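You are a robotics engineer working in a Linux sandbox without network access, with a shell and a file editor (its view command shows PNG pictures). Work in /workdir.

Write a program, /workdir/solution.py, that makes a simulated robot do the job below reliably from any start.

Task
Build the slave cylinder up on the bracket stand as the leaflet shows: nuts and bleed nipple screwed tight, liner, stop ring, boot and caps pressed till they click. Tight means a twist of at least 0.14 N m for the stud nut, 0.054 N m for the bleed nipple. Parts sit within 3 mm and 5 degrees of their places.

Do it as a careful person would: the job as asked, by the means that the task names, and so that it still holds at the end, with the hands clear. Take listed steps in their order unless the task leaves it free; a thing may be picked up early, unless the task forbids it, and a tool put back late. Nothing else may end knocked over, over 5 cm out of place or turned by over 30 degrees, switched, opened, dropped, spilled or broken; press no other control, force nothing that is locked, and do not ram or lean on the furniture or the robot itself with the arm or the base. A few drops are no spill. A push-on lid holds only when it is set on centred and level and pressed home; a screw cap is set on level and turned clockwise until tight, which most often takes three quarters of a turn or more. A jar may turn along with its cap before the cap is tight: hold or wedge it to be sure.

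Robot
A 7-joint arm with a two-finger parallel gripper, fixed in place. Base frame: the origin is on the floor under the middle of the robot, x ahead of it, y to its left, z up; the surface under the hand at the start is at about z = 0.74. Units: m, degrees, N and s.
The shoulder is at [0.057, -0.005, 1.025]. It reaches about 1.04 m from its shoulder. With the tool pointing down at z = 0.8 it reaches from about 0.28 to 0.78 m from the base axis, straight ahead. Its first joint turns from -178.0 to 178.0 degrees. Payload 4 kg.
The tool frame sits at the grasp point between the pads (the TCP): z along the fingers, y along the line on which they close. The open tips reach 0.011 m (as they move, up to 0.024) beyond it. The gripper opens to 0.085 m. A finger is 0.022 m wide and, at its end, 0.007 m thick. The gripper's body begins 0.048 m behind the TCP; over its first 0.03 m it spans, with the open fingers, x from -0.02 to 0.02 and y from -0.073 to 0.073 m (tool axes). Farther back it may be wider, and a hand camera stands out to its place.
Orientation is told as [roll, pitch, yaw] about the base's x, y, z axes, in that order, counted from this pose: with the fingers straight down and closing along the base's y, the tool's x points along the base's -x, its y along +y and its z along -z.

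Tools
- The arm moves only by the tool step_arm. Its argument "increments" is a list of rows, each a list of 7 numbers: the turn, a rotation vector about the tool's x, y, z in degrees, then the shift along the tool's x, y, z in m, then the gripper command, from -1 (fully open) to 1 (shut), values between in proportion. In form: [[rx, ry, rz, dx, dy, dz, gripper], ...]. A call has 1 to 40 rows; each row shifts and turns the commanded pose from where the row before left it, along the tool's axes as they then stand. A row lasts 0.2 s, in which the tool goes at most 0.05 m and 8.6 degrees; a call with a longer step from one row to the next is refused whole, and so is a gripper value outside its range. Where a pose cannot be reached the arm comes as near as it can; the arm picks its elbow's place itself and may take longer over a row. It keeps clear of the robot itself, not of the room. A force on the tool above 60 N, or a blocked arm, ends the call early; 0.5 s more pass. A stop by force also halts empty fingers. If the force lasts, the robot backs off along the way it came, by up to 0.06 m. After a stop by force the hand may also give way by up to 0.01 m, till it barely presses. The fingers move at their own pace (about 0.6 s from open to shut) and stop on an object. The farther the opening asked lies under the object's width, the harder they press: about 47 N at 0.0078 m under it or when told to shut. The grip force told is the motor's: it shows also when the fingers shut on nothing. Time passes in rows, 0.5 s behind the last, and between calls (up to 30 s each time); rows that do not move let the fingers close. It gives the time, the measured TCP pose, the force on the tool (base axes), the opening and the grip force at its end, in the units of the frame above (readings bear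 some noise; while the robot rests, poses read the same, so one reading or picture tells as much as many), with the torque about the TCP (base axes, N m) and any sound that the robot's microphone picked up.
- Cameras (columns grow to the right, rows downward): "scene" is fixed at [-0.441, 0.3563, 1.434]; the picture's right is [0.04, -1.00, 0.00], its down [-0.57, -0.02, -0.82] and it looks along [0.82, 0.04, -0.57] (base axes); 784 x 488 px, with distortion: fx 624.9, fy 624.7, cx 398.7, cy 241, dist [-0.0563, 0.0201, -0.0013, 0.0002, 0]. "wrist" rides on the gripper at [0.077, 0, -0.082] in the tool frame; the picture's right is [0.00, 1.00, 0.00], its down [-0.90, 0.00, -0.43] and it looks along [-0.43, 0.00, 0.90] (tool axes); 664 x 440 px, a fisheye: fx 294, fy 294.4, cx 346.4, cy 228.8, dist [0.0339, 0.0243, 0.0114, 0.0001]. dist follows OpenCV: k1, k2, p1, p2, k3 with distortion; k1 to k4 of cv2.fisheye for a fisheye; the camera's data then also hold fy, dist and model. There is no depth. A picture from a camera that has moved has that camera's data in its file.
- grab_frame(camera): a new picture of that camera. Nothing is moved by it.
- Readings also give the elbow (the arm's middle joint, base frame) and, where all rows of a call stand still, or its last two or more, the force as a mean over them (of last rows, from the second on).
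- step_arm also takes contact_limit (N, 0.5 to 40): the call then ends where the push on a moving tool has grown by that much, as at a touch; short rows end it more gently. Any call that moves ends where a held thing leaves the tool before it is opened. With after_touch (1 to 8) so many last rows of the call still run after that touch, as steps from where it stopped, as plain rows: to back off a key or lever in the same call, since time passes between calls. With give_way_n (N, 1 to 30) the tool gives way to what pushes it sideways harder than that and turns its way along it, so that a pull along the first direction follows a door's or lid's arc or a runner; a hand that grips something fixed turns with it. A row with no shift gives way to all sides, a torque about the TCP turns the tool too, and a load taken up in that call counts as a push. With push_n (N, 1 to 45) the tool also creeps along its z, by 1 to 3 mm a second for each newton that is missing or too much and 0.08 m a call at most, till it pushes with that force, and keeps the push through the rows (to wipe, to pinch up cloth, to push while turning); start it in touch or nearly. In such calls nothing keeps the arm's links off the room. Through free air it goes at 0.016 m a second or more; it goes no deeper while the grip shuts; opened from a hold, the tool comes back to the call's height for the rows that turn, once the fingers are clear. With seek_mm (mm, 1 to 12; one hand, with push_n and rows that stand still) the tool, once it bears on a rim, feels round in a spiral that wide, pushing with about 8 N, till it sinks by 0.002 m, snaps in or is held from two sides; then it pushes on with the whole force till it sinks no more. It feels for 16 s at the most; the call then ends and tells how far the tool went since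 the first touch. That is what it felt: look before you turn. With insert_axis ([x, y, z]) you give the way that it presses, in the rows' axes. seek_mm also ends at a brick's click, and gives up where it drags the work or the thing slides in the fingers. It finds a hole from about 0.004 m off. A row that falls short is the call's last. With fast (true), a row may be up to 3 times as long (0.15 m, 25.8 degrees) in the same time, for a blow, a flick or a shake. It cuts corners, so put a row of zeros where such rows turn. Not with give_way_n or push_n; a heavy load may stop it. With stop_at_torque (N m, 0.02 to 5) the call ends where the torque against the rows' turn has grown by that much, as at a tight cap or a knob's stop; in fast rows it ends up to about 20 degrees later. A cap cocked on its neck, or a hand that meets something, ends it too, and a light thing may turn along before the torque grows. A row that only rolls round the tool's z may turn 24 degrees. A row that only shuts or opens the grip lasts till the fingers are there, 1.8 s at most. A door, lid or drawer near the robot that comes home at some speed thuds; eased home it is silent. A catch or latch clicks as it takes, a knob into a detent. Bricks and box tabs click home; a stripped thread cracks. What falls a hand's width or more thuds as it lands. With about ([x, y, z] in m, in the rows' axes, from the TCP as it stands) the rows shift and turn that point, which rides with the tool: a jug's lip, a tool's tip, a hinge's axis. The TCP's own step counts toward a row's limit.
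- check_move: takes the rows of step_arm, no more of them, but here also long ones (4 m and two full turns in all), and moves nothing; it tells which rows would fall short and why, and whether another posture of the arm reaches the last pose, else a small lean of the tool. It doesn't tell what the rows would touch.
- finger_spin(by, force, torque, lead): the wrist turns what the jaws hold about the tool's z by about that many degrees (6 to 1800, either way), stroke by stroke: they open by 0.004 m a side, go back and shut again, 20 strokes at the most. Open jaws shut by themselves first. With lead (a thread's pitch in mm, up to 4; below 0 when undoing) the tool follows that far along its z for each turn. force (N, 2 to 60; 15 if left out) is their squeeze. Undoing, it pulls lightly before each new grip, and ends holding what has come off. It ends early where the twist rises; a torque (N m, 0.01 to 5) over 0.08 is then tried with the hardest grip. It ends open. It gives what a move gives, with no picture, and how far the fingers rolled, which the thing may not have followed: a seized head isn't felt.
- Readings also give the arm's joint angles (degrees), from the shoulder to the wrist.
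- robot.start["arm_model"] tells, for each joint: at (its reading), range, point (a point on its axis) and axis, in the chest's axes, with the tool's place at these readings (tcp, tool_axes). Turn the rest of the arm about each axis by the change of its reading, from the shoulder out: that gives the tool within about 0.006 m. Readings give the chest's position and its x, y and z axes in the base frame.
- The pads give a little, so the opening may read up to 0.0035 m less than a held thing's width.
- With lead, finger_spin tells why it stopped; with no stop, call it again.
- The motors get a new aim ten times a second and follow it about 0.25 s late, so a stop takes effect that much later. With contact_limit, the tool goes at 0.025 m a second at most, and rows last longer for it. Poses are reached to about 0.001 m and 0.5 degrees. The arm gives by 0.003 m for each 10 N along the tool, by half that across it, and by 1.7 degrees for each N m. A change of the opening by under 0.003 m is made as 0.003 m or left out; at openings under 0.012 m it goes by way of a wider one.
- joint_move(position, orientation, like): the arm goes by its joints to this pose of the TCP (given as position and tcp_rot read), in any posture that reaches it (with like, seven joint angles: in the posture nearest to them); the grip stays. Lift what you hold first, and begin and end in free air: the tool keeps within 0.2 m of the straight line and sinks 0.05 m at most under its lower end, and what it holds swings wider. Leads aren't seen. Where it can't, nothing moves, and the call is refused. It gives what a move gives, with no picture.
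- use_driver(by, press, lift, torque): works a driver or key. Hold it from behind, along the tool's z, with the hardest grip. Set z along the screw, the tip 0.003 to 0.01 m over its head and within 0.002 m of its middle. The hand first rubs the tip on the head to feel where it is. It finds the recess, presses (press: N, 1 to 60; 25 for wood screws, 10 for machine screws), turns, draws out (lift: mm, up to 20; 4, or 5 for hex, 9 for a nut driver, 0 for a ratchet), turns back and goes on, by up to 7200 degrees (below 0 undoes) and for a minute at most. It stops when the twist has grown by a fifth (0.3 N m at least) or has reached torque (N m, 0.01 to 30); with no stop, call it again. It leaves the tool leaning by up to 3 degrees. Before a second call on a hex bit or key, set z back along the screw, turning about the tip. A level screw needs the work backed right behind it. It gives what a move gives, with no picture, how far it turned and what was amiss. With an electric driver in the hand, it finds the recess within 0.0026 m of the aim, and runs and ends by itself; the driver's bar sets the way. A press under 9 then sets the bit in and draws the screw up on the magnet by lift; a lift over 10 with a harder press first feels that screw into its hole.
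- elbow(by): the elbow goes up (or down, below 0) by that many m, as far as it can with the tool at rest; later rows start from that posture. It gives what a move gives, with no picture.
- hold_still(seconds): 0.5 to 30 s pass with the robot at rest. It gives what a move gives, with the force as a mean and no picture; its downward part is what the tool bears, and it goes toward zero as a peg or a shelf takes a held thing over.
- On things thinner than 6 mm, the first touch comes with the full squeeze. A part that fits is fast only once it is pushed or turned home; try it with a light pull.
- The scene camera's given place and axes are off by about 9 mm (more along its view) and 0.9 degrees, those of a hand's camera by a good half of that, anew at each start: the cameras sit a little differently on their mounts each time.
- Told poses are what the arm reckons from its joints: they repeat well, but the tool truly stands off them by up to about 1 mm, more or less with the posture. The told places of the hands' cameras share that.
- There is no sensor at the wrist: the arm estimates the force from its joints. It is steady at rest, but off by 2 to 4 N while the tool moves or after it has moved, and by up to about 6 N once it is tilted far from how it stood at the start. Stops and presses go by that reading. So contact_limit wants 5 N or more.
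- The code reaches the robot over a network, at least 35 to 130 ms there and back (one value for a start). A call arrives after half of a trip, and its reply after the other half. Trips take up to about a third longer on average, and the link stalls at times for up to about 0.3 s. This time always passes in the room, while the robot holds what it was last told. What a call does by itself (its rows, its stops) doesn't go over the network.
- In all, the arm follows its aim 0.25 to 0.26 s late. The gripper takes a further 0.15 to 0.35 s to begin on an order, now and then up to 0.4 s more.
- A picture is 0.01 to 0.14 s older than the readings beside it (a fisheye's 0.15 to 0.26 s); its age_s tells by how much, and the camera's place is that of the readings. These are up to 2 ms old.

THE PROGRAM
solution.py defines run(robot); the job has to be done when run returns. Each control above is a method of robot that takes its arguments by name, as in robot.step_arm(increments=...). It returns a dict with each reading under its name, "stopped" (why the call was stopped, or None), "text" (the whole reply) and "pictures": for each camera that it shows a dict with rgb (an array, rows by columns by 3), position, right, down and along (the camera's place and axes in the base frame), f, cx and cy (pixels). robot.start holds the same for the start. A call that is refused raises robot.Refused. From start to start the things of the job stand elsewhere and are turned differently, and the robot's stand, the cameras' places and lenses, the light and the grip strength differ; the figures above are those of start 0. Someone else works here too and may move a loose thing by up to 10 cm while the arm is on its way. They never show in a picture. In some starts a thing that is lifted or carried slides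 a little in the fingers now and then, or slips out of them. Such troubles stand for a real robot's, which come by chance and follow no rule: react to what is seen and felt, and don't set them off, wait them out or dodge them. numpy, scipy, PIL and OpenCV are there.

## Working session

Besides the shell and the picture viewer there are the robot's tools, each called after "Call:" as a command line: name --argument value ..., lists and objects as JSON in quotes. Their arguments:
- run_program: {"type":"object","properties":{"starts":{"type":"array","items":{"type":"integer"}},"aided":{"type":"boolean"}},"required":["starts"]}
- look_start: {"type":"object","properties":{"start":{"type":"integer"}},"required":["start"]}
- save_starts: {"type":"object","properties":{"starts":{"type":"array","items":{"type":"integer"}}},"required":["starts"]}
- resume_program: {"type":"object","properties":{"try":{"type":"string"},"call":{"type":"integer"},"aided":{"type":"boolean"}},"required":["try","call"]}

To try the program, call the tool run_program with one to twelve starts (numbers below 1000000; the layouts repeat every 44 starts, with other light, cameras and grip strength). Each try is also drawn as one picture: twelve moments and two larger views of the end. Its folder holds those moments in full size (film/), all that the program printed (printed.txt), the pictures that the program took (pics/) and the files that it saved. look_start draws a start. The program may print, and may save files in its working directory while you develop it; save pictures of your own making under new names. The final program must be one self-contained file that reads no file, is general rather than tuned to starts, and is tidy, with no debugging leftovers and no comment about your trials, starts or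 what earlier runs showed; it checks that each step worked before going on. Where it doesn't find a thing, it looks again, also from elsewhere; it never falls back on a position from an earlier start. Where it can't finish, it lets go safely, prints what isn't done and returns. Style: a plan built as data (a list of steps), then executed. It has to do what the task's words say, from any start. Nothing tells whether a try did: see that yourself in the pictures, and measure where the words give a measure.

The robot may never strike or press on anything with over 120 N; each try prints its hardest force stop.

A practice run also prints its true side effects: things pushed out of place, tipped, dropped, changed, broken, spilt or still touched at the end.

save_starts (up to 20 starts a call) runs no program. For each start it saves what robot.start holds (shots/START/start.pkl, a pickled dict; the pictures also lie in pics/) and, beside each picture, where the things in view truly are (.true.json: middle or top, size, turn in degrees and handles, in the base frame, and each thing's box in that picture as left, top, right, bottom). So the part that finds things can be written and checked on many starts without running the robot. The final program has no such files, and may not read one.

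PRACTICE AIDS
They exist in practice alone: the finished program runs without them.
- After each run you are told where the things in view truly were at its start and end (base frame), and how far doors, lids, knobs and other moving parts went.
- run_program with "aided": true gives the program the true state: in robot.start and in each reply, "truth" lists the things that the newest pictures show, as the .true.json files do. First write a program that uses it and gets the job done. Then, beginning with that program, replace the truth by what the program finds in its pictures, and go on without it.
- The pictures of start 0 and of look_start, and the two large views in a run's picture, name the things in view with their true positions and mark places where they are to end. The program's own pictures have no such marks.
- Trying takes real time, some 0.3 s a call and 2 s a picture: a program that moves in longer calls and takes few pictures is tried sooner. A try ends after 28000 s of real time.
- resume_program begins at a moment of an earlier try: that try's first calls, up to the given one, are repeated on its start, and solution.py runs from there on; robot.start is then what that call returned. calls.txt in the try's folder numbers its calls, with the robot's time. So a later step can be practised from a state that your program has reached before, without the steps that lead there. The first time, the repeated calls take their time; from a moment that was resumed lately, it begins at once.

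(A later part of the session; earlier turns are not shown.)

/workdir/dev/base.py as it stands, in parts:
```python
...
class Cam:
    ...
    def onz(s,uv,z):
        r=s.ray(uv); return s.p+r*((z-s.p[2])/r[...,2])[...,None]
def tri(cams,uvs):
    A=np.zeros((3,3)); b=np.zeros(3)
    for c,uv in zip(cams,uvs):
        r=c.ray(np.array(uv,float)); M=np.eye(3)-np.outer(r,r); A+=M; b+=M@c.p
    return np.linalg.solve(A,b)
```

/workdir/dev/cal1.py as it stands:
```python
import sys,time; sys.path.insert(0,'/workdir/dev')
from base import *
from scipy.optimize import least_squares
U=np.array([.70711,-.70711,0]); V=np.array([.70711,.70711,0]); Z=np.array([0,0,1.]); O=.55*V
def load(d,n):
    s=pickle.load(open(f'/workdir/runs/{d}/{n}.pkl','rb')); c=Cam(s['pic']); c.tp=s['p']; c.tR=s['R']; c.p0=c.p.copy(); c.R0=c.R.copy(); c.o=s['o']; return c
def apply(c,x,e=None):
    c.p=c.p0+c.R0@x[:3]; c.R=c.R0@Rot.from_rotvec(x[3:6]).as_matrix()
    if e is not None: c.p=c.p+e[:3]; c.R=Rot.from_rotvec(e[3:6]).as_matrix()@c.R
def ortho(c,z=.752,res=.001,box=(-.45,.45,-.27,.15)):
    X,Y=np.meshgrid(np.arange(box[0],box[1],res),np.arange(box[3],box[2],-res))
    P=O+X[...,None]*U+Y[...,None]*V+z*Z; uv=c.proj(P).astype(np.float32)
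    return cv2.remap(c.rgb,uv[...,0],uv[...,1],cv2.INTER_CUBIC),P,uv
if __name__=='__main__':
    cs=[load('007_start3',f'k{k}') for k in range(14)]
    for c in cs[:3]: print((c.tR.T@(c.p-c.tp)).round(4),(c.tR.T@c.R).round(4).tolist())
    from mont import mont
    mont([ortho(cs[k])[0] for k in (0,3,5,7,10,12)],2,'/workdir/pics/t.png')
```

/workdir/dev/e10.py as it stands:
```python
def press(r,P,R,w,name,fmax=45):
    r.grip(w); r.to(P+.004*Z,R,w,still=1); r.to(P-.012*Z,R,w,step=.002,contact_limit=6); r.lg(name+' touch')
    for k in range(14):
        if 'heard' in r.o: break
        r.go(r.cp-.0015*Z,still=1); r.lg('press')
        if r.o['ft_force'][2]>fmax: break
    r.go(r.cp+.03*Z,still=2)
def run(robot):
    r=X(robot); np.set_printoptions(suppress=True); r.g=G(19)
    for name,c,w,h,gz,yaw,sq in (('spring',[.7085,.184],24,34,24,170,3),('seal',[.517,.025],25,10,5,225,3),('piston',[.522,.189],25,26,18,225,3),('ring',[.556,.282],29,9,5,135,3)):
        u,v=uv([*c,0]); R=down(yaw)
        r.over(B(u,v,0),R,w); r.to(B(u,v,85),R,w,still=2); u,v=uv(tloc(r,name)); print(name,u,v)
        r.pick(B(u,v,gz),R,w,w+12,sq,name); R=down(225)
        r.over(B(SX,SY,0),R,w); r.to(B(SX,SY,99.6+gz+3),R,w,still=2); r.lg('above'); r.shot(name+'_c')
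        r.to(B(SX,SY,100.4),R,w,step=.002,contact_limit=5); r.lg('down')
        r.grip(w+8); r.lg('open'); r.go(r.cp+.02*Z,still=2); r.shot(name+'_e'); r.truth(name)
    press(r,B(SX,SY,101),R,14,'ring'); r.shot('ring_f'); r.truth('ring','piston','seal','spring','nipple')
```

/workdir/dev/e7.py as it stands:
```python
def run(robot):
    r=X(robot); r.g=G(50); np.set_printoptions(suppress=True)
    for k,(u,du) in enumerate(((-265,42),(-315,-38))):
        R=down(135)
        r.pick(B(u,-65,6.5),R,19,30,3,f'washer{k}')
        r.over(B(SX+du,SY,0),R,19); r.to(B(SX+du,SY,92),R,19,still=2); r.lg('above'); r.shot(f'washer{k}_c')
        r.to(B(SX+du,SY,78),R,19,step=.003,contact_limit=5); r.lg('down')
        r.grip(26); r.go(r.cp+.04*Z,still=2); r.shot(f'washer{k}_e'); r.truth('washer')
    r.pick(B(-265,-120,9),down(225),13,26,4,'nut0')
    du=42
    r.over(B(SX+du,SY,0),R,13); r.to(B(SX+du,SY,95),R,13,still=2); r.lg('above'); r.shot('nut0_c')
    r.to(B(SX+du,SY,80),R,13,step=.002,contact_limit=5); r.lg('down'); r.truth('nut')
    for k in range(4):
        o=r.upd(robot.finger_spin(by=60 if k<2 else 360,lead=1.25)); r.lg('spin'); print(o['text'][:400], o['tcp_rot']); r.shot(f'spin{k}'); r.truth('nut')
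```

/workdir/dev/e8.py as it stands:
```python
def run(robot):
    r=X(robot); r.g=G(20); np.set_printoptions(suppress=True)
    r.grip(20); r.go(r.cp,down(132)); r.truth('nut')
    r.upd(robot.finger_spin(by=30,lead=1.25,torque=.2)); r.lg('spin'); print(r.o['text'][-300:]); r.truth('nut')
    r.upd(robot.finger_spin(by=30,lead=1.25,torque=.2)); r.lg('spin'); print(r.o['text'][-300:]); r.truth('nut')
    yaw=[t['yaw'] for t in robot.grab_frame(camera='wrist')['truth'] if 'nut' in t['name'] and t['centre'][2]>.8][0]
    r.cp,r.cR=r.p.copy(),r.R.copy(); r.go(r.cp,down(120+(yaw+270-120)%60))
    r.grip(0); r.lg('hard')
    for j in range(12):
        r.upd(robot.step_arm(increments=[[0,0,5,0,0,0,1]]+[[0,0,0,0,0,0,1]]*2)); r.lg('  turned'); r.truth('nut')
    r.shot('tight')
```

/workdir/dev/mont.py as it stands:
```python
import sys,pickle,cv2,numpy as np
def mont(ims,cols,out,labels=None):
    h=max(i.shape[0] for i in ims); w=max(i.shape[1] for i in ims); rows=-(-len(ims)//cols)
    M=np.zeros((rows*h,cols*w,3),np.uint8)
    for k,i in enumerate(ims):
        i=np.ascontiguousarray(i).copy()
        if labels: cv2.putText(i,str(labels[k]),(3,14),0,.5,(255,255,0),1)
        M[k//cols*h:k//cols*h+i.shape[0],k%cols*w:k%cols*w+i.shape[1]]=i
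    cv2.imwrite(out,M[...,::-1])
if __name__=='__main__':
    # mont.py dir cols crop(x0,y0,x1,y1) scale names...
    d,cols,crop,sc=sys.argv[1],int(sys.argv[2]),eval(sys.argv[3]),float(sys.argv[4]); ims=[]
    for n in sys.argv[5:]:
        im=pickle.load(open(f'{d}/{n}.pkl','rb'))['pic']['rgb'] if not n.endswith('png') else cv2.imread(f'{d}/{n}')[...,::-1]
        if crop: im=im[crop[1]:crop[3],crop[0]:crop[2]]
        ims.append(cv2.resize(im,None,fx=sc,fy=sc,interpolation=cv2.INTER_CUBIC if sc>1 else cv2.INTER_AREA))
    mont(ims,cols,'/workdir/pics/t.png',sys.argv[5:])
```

View /workdir/pics/t.png

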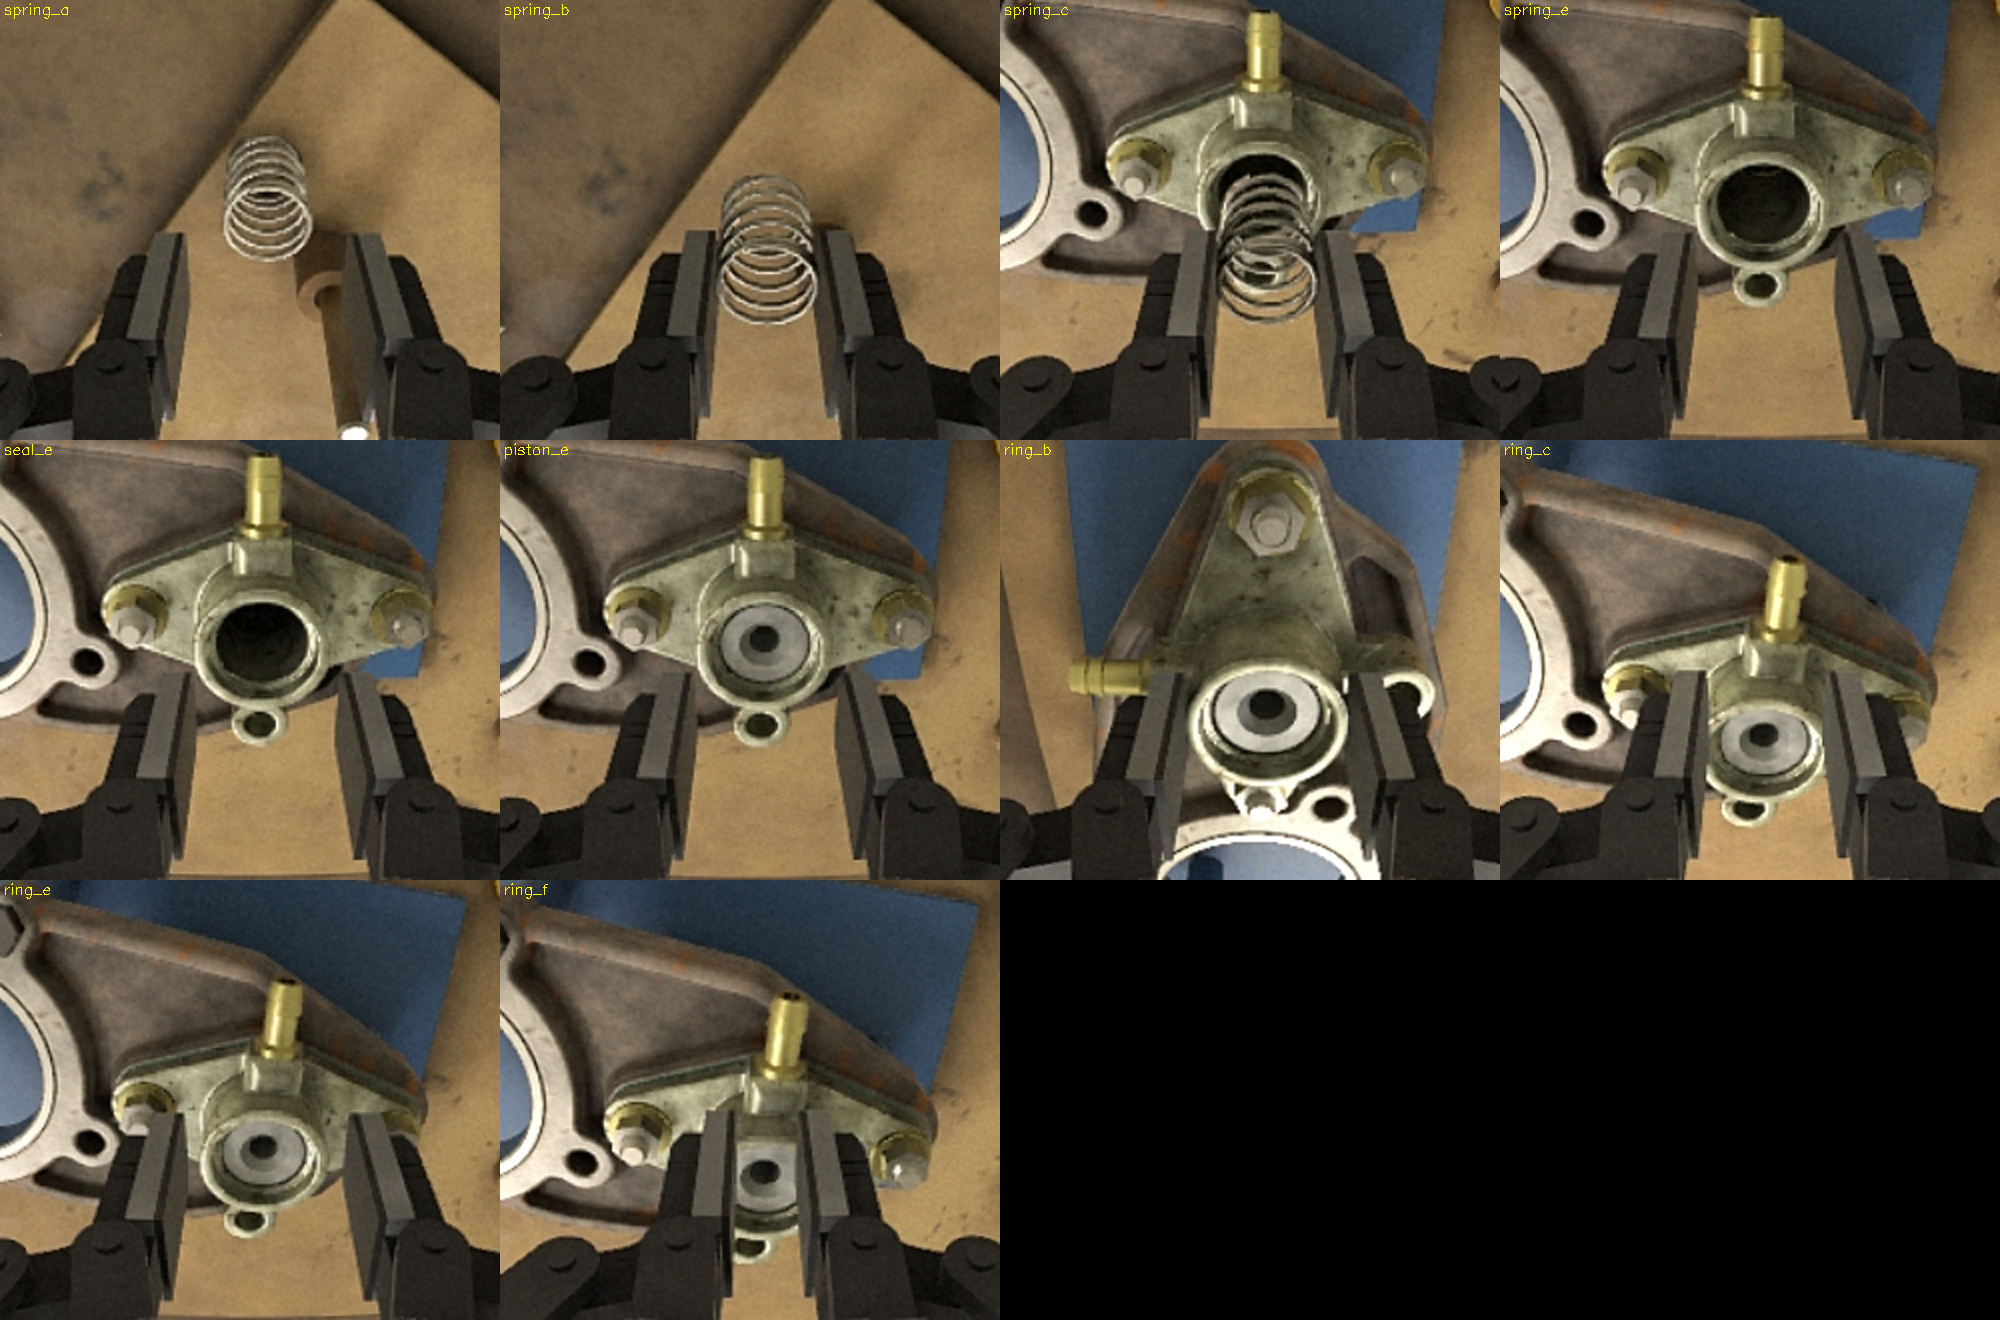

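```bash
cd /workdir; for d in runs/01*; do echo $d $(stat -c %y $d/solution.py | cut -c12-19) $(stat -c %y $d/printed.txt | cut -c12-19) $(ls -tr $d/*.pkl 2>/dev/null| head -1 | xargs -r stat -c %y | cut -c12-19); done; stat -c '%n %y' dev/e6.py dev/e7.py dev/e8.py dev/e9.py dev/e10.py; grep -E " 70[5-9]\." runs/017_start3/calls.txt; cat runs/017_start3/calls.txt | head -3
```

```text
runs/010_start3 05:28:59 05:31:53 05:29:41
runs/011_start3 05:32:59 05:37:13 05:33:07
runs/012_start3 05:38:01 05:48:26 05:42:01
runs/013_start3 05:49:15 05:58:25 05:58:27
runs/014_start3 06:00:20 06:08:51 06:08:52
runs/015_start3 06:13:50 06:23:34 06:23:35
runs/016_start3 06:26:32 06:44:10 06:29:52
runs/017_start3 06:45:09 07:02:53 06:56:41
dev/e6.py 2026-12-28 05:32:48.061826588 +0000
dev/e7.py 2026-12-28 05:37:50.317910307 +0000
dev/e8.py 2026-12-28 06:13:40.806383210 +0000
dev/e9.py 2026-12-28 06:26:26.393980444 +0000
dev/e10.py 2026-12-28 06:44:54.020063192 +0000
343 706.0 s step_arm
344 707.3 s step_arm
345 707.4 s grab_frame
346 707.5 s grab_frame
347 708.5 s step_arm
1 11.6 s joint_move
2 13.4 s step_arm
3 13.5 s grab_frame
```

```bash
cd /workdir; cat > dev/v1.py <<'E'
import sys; sys.path.insert(0,'dev')
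from base import *; from mont import mont
L=[];M=[]
for s in range(44):
    d=pickle.load(open(f'shots/{s}/start.pkl','rb'))
    L.append(cv2.resize(d['pictures']['wrist']['rgb'],(249,165),interpolation=cv2.INTER_AREA))
    M.append(cv2.resize(d['pictures']['scene']['rgb'],(249,165),interpolation=cv2.INTER_AREA))
    if s<44: print(s,d['position'],d['tcp_rot'][2],d['joint angles'][6],d['chest position'][2],end=' | ')
mont(L,8,'pics/t.png',list(range(44))); mont(M,8,'pics/t1.png',list(range(44)))
E
python3 dev/v1.py
```

```text
0 [0.5207, 0.0393, 1.0224] -0.1 150.7 1.0247 | 1 [0.2721, 0.3707, 1.074] 0.0 119.4 1.0248 | 2 [0.2093, 0.3126, 1.1082] 0.1 115.8 1.025 | 3 [0.076, 0.3682, 1.0793] 0.0 92.6 1.0248 | 4 [0.3719, 0.2698, 1.027] 0.0 135.9 1.0248 | 5 [0.3695, 0.2738, 1.0806] -0.1 136.3 1.0246 | 6 [0.4024, 0.2666, 1.0821] 0.0 139.8 1.025 | 7 [0.4394, 0.1348, 1.0704] 0.0 139.2 1.0249 | 8 [-0.038, 0.3741, 1.047] -0.1 69.3 1.0248 | 9 [0.3145, 0.3652, 1.0678] 0.0 124.8 1.0249 | 10 [0.294, 0.3541, 1.0192] 0.0 122.9 1.0246 | 11 [0.373, 0.2693, 1.0946] 0.0 137.0 1.0249 | 12 [0.0953, 0.3637, 1.0837] 0.0 95.7 1.0248 | 13 [0.4402, -0.2817, 1.0695] 0.1 -134.6 1.0247 | 14 [0.4534, -0.0698, 1.0496] 0.0 -124.7 1.0248 | 15 [0.4276, 0.0585, 1.075] 0.0 144.4 1.0248 | 16 [0.5293, 0.1348, 1.0978] 0.0 149.0 1.0248 | 17 [0.4419, -0.1273, 1.042] 0.0 -152.4 1.0249 | 18 [0.3863, 0.2167, 1.1081] 0.0 139.2 1.0248 | 19 [0.2507, 0.3858, 1.0537] 0.0 116.0 1.0248 | 20 [0.2588, 0.2738, 1.1214] -0.1 126.1 1.0247 | 21 [0.2571, 0.3813, 1.0718] 0.0 116.7 1.0248 | 22 [0.3724, 0.2698, 1.0232] 0.0 135.8 1.0248 | 23 [0.2624, 0.3775, 1.0277] 0.0 118.2 1.0247 | 24 [0.3025, 0.3463, 1.0402] 0.0 124.8 1.0249 | 25 [0.2959, 0.3518, 1.0588] -0.1 123.7 1.0248 | 26 [0.5147, -0.1742, 1.0459] 0.1 -146.1 1.0247 | 27 [0.1483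, 0.4088, 1.0686] 0.0 102.6 1.0248 | 28 [0.4355, 0.1461, 1.0282] 0.0 137.0 1.0247 | 29 [0.4167, 0.1549, 1.0587] 0.0 141.9 1.0249 | 30 [0.1907, 0.3976, 1.0487] 0.0 108.3 1.0247 | 31 [0.1837, 0.4212, 1.0191] 0.1 106.4 1.0247 | 32 [0.3228, 0.2928, 1.0832] 0.0 132.3 1.0248 | 33 [0.4628, -0.0755, 1.098] 0.4 -160.9 1.0246 | 34 [0.4569, -0.013, 1.1155] -0.1 143.4 1.0248 | 35 [0.4423, 0.1251, 1.1076] 0.0 138.4 1.0247 | 36 [0.346, 0.3026, 1.0383] 0.0 133.8 1.0247 | 37 [0.4149, 0.1283, 1.0394] 0.1 142.7 1.0248 | 38 [0.4603, 0.133, 1.0836] 0.0 141.3 1.0249 | 39 [0.4502, 0.2518, 1.0675] 0.0 141.7 1.0249 | 40 [0.4446, 0.1189, 1.0673] 0.3 140.9 1.0246 | 41 [0.1342, 0.4201, 1.0162] 0.0 99.9 1.0248 | 42 [0.4587, 0.0371, 1.1166] 0.0 142.4 1.0248 | 43 [0.4309, 0.0587, 1.1128] -0.1 143.3 1.0248 | 
```

View /workdir/pics/t.png

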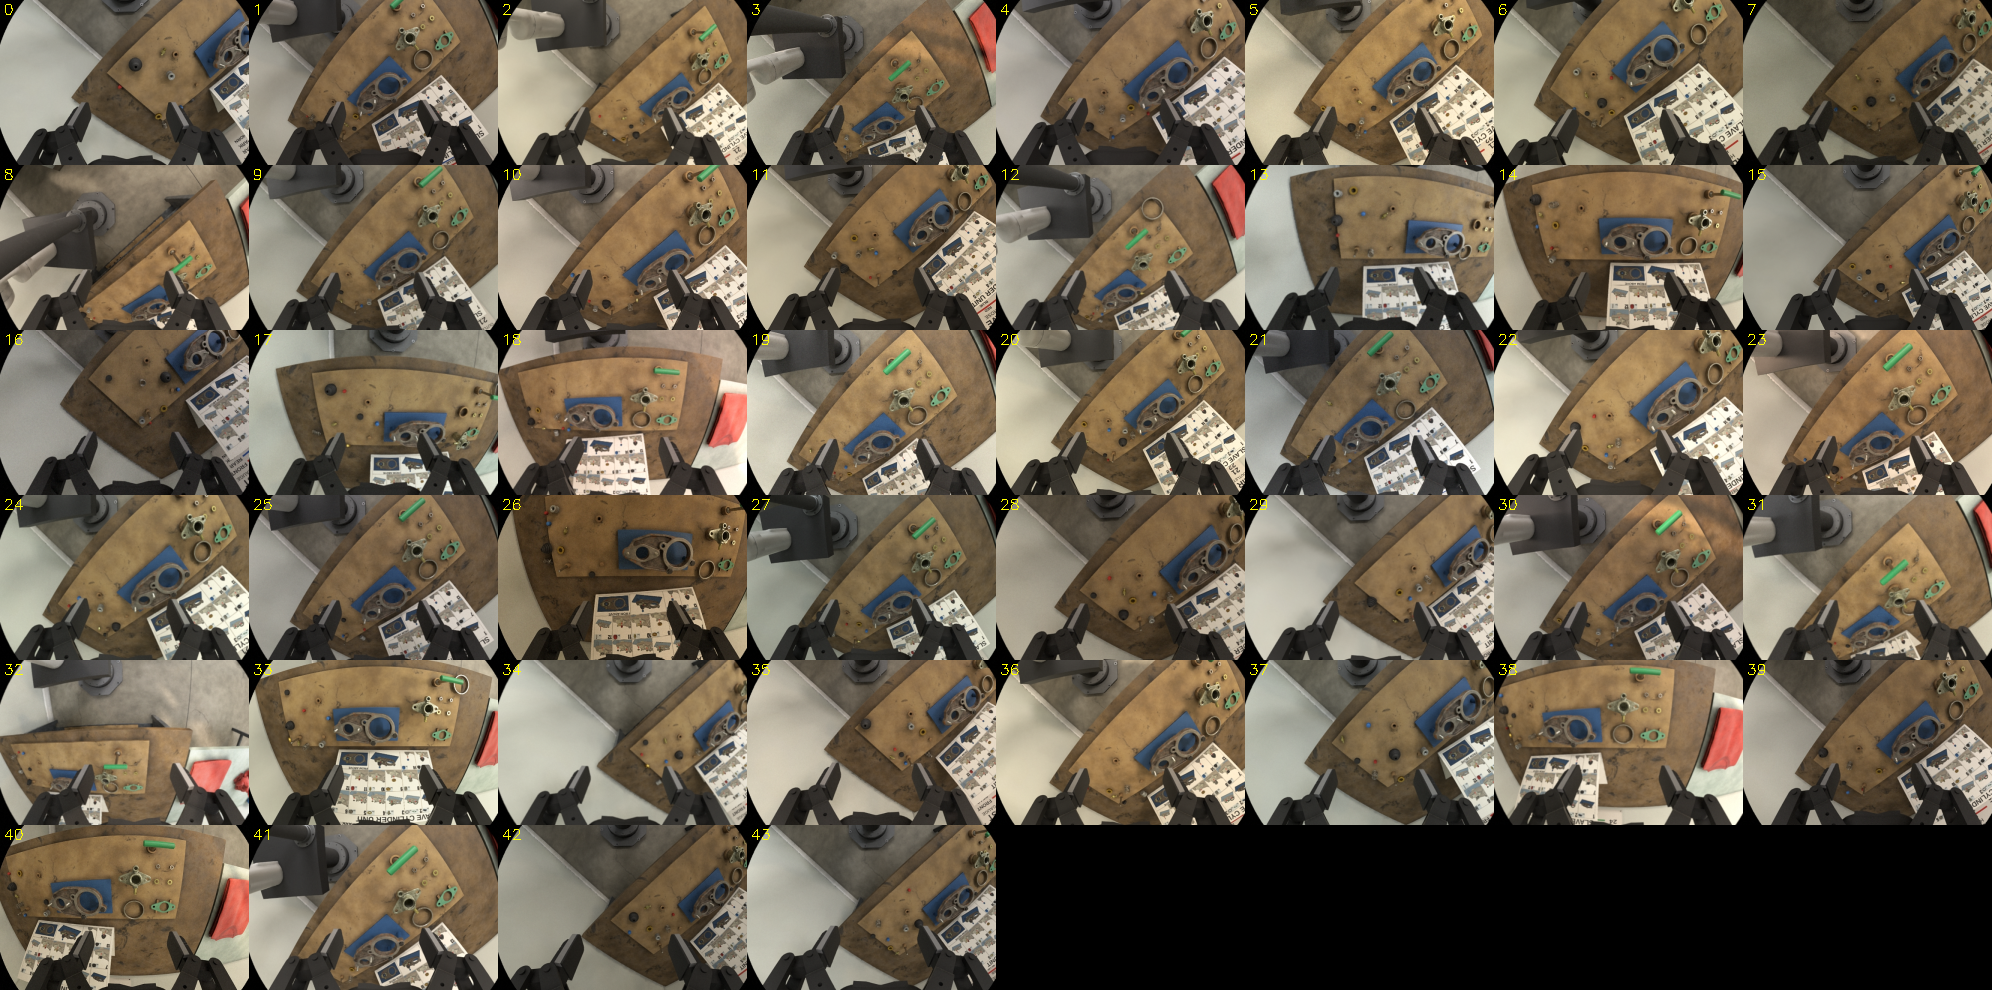

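View /workdir/pics/t1.png

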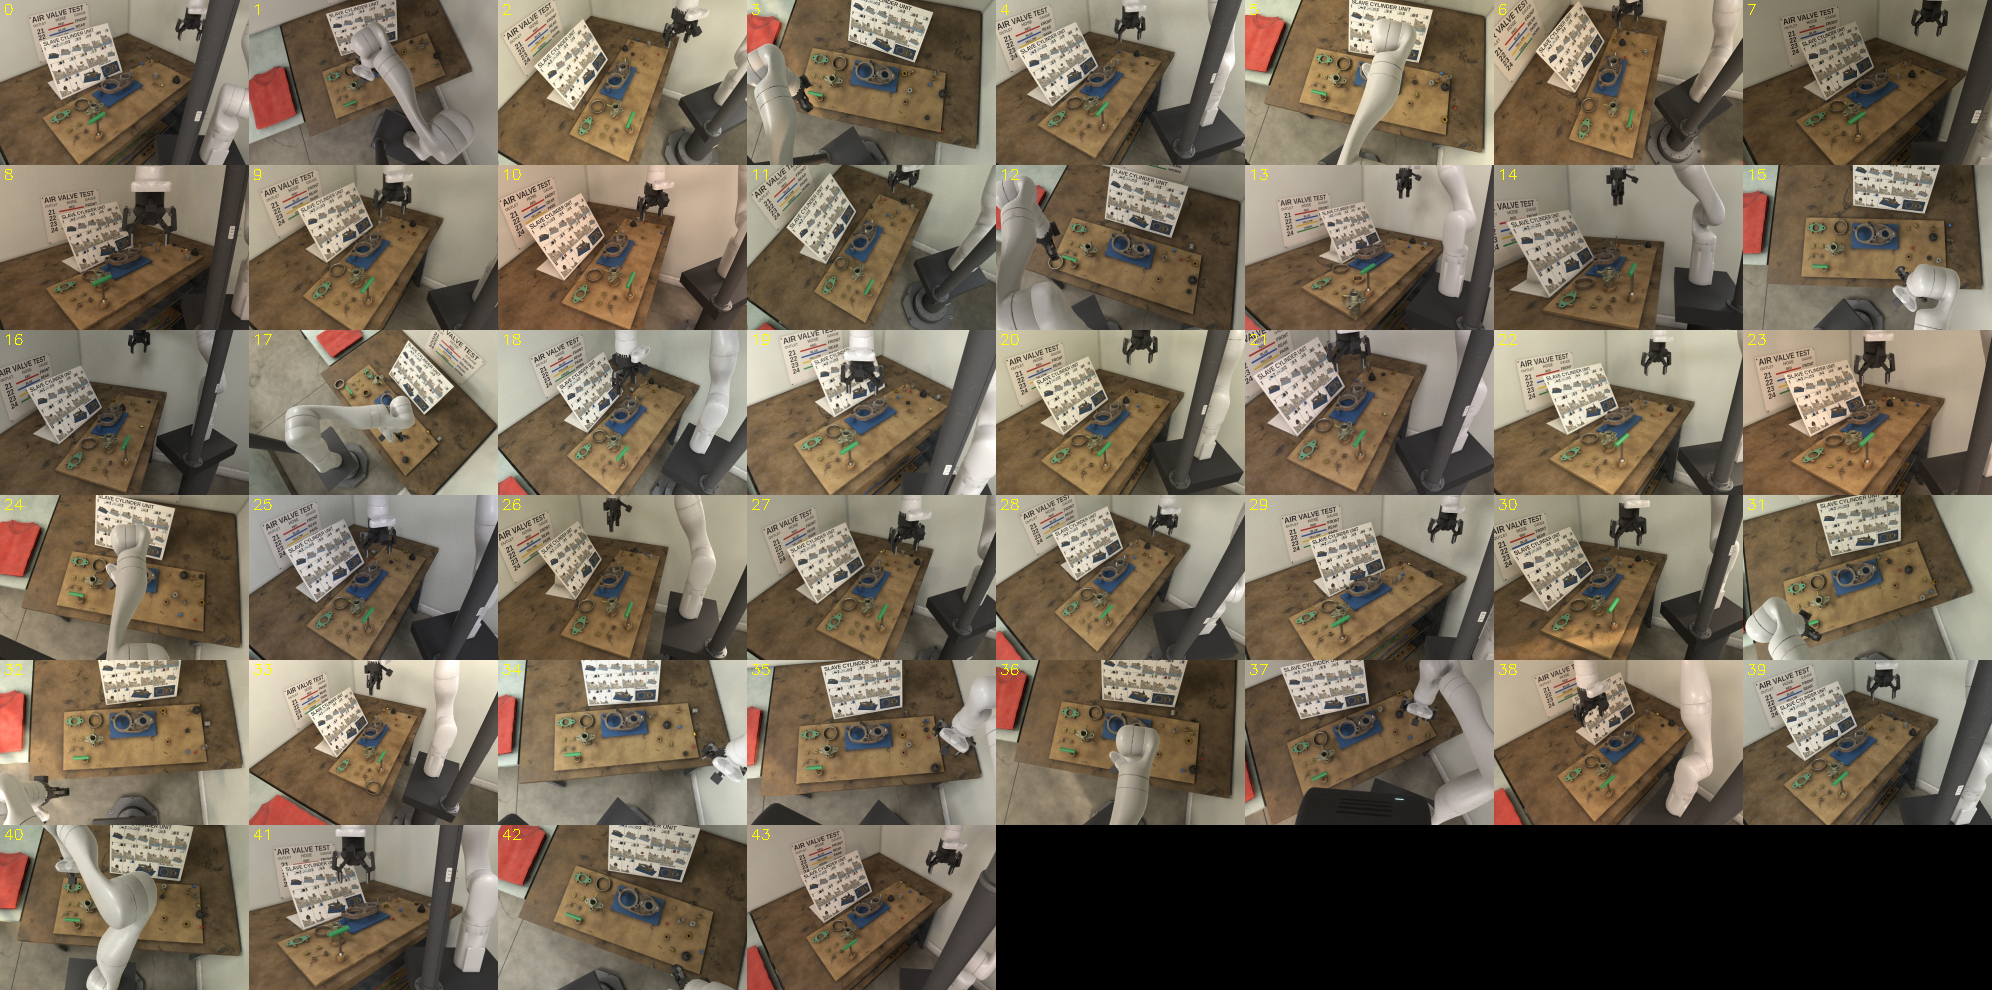

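```bash
cd /workdir; ls runs/017_start3/pics | head -8; ls runs/017_start3/pics | wc -l; cat runs/017_start3/pics/$(ls runs/017_start3/pics | grep json | tail -1) | head -c 900; echo; df -h /workdir | tail -1; python3 dev/mont.py runs/009_start3 2 "None" 1.4 k0 k2 k3 k5 cap0 cap1
```

```text
339_wrist.json
339_wrist.png
343_wrist.json
343_wrist.png
347_wrist.json
347_wrist.png
351_wrist.json
351_wrist.png
52
{"position": [0.5012, 0.3807, 0.9662], "right": [0.7095, -0.7047, -0.0012], "down": [-0.6357, -0.6406, 0.4307], "along": [-0.3044, -0.3048, -0.9025], "f": 294.0, "cx": 346.4, "cy": 228.8, "fy": 294.4, "dist": [0.0339, 0.0243, 0.0114, 0.0001], "model": "fisheye", "age_s": 0.242}
/dev/vda        252G  1.9G   80G   3% /
```

View /workdir/pics/t.png

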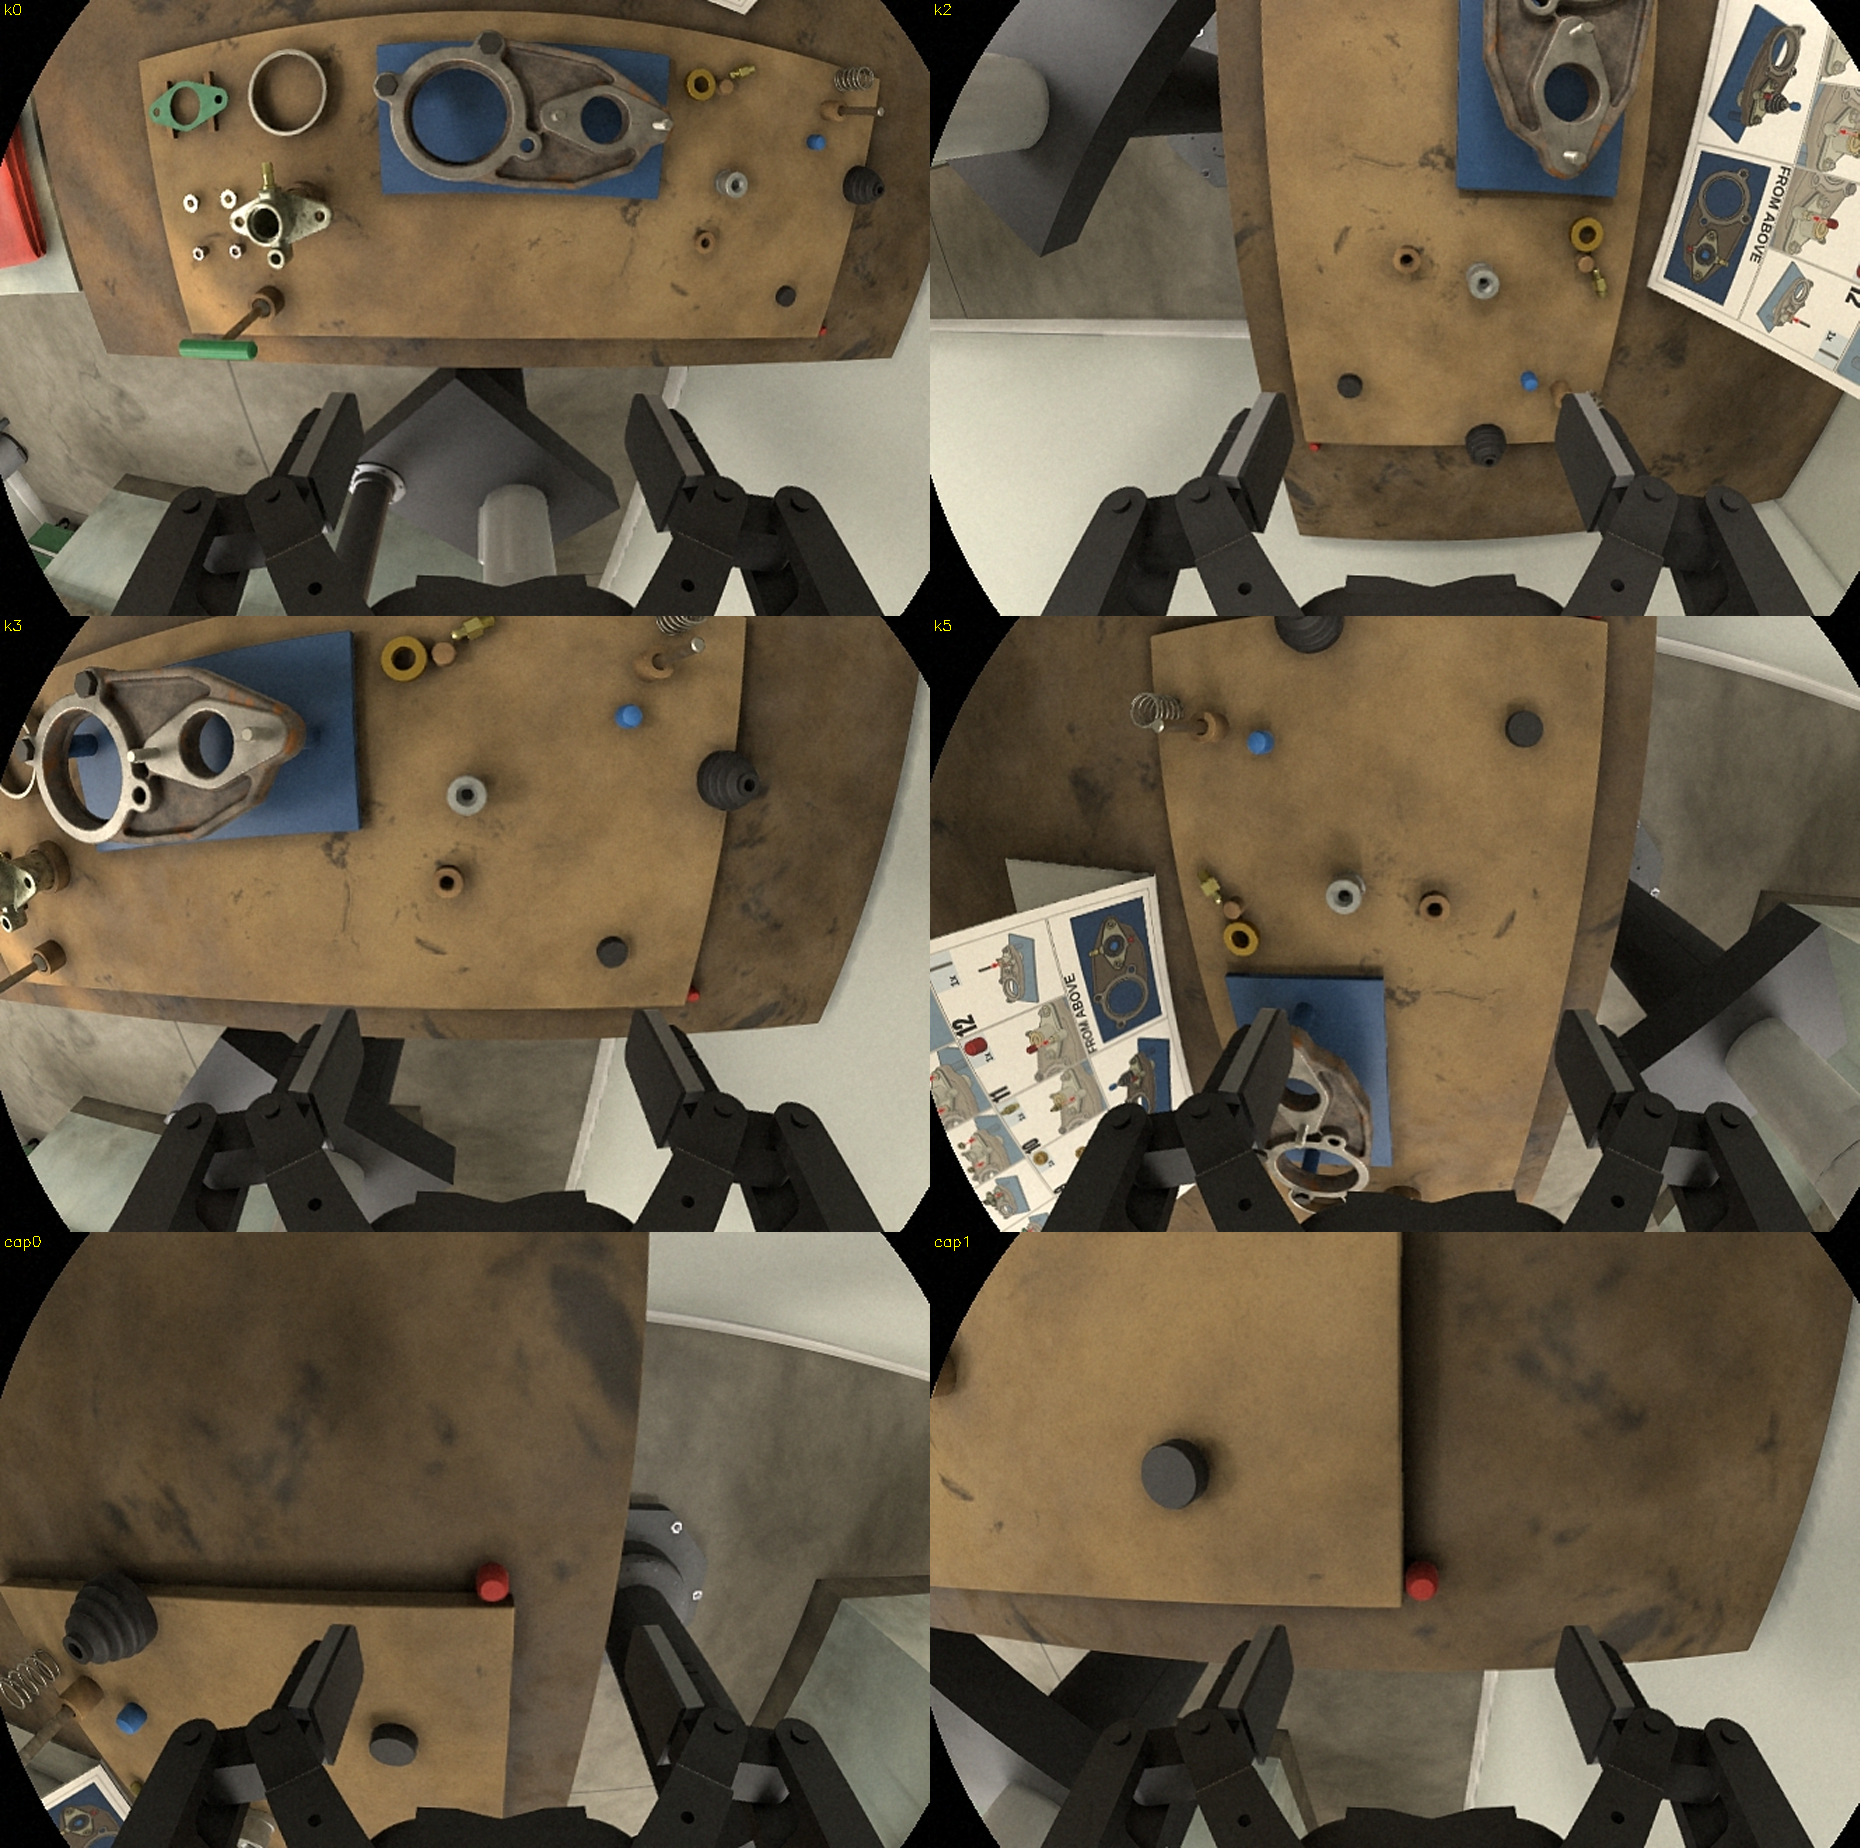

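```bash
cd /workdir/dev; cat > geo3.py <<'E'
from edge import *
par=pickle.load(open('p4.pkl','rb')); x=np.array([par[h] for h in ['hx','hy','hz','ha','hb','hc']])/1000
def L(n):
    c=load('009_start3',n); apply(c,x); return c
def b(P): d=P-O; return np.round([d@U*1000,d@V*1000,P[2]*1000-752.3])
c=L('k0'); print('table corners',b(c.onz(np.array([892,358])/1.4,.74)),b(c.onz(np.array([106,353])/1.4,.74)))
c=L('k2'); print('table',b(c.onz(np.array([1298-930,535])/1.4,.74)),b(c.onz(np.array([1782-930,498])/1.4,.74)),'wall foot',b(c.onz(np.array([1000-930,333])/1.4,0)),b(c.onz(np.array([1230-930,335])/1.4,0)))
print('leaflet corner',b(c.onz(np.array([1648-930,287])/1.4,.745)))
c=L('k5'); print('leaf foot',b(c.onz(np.array([1006-930,859-616])/1.4,.74)),b(c.onz(np.array([1154-930,876-616])/1.4,.745)))
def T(ns,pts): return b(tri([L(n) for n in ns],np.array(pts)/1.4))
print('socket',T(['k2','k3','k5'],[(1406-930,260),(446,882-616),(1435-930,909-616)]))
print('post',T(['k2','k3','k5'],[(1585-930,264),(442,654-616),(1233-930,910-616)]))
print('rod top',T(['k0','k3','k5'],[(880,112),(698,646-616),(1160-930,727-616)]))
print('rod holder top',T(['k0','k3','k5'],[(836,110),(659,663-616),(1204-930,725-616)]))
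E
python3 geo3.py; cd ..; python3 - <<'E'
import json,glob,collections
n=collections.Counter()
for f in glob.glob('shots/*/pics/*.true.json'):
    for t in json.load(open(f))['things']: n[t['name']]+=1
print(n)
E
```

```text
table corners [ 633. -270.  -12.] [-572. -270.  -12.]
table [ 628. -271.  -12.] [631. 550. -12.] wall foot [  701. -1844.  -752.] [ 689. -693. -752.]
leaflet corner [245. 125.  -7.]
leaf foot [269. 315. -12.] [243. 123.  -7.]
socket [ 219. -110.   10.]
post [219.  43.  12.]
rod top [353.  43.  74.]
rod holder top [356.  45.  15.]
Counter({'thick washer': 176, 'stud nut': 176, 'flange gasket': 88, 'cylinder barrel': 88, 'return spring': 88, 'cup seal': 88, 'cylinder piston': 88, 'clutch rod': 88, 'steel liner': 88, 'brass stop ring': 88, 'bleed nipple': 88, 'rubber boot': 88, 'blue rod tip': 88, 'red dust cap': 80, 'bracket stand': 6, 'box spanner': 2})
```

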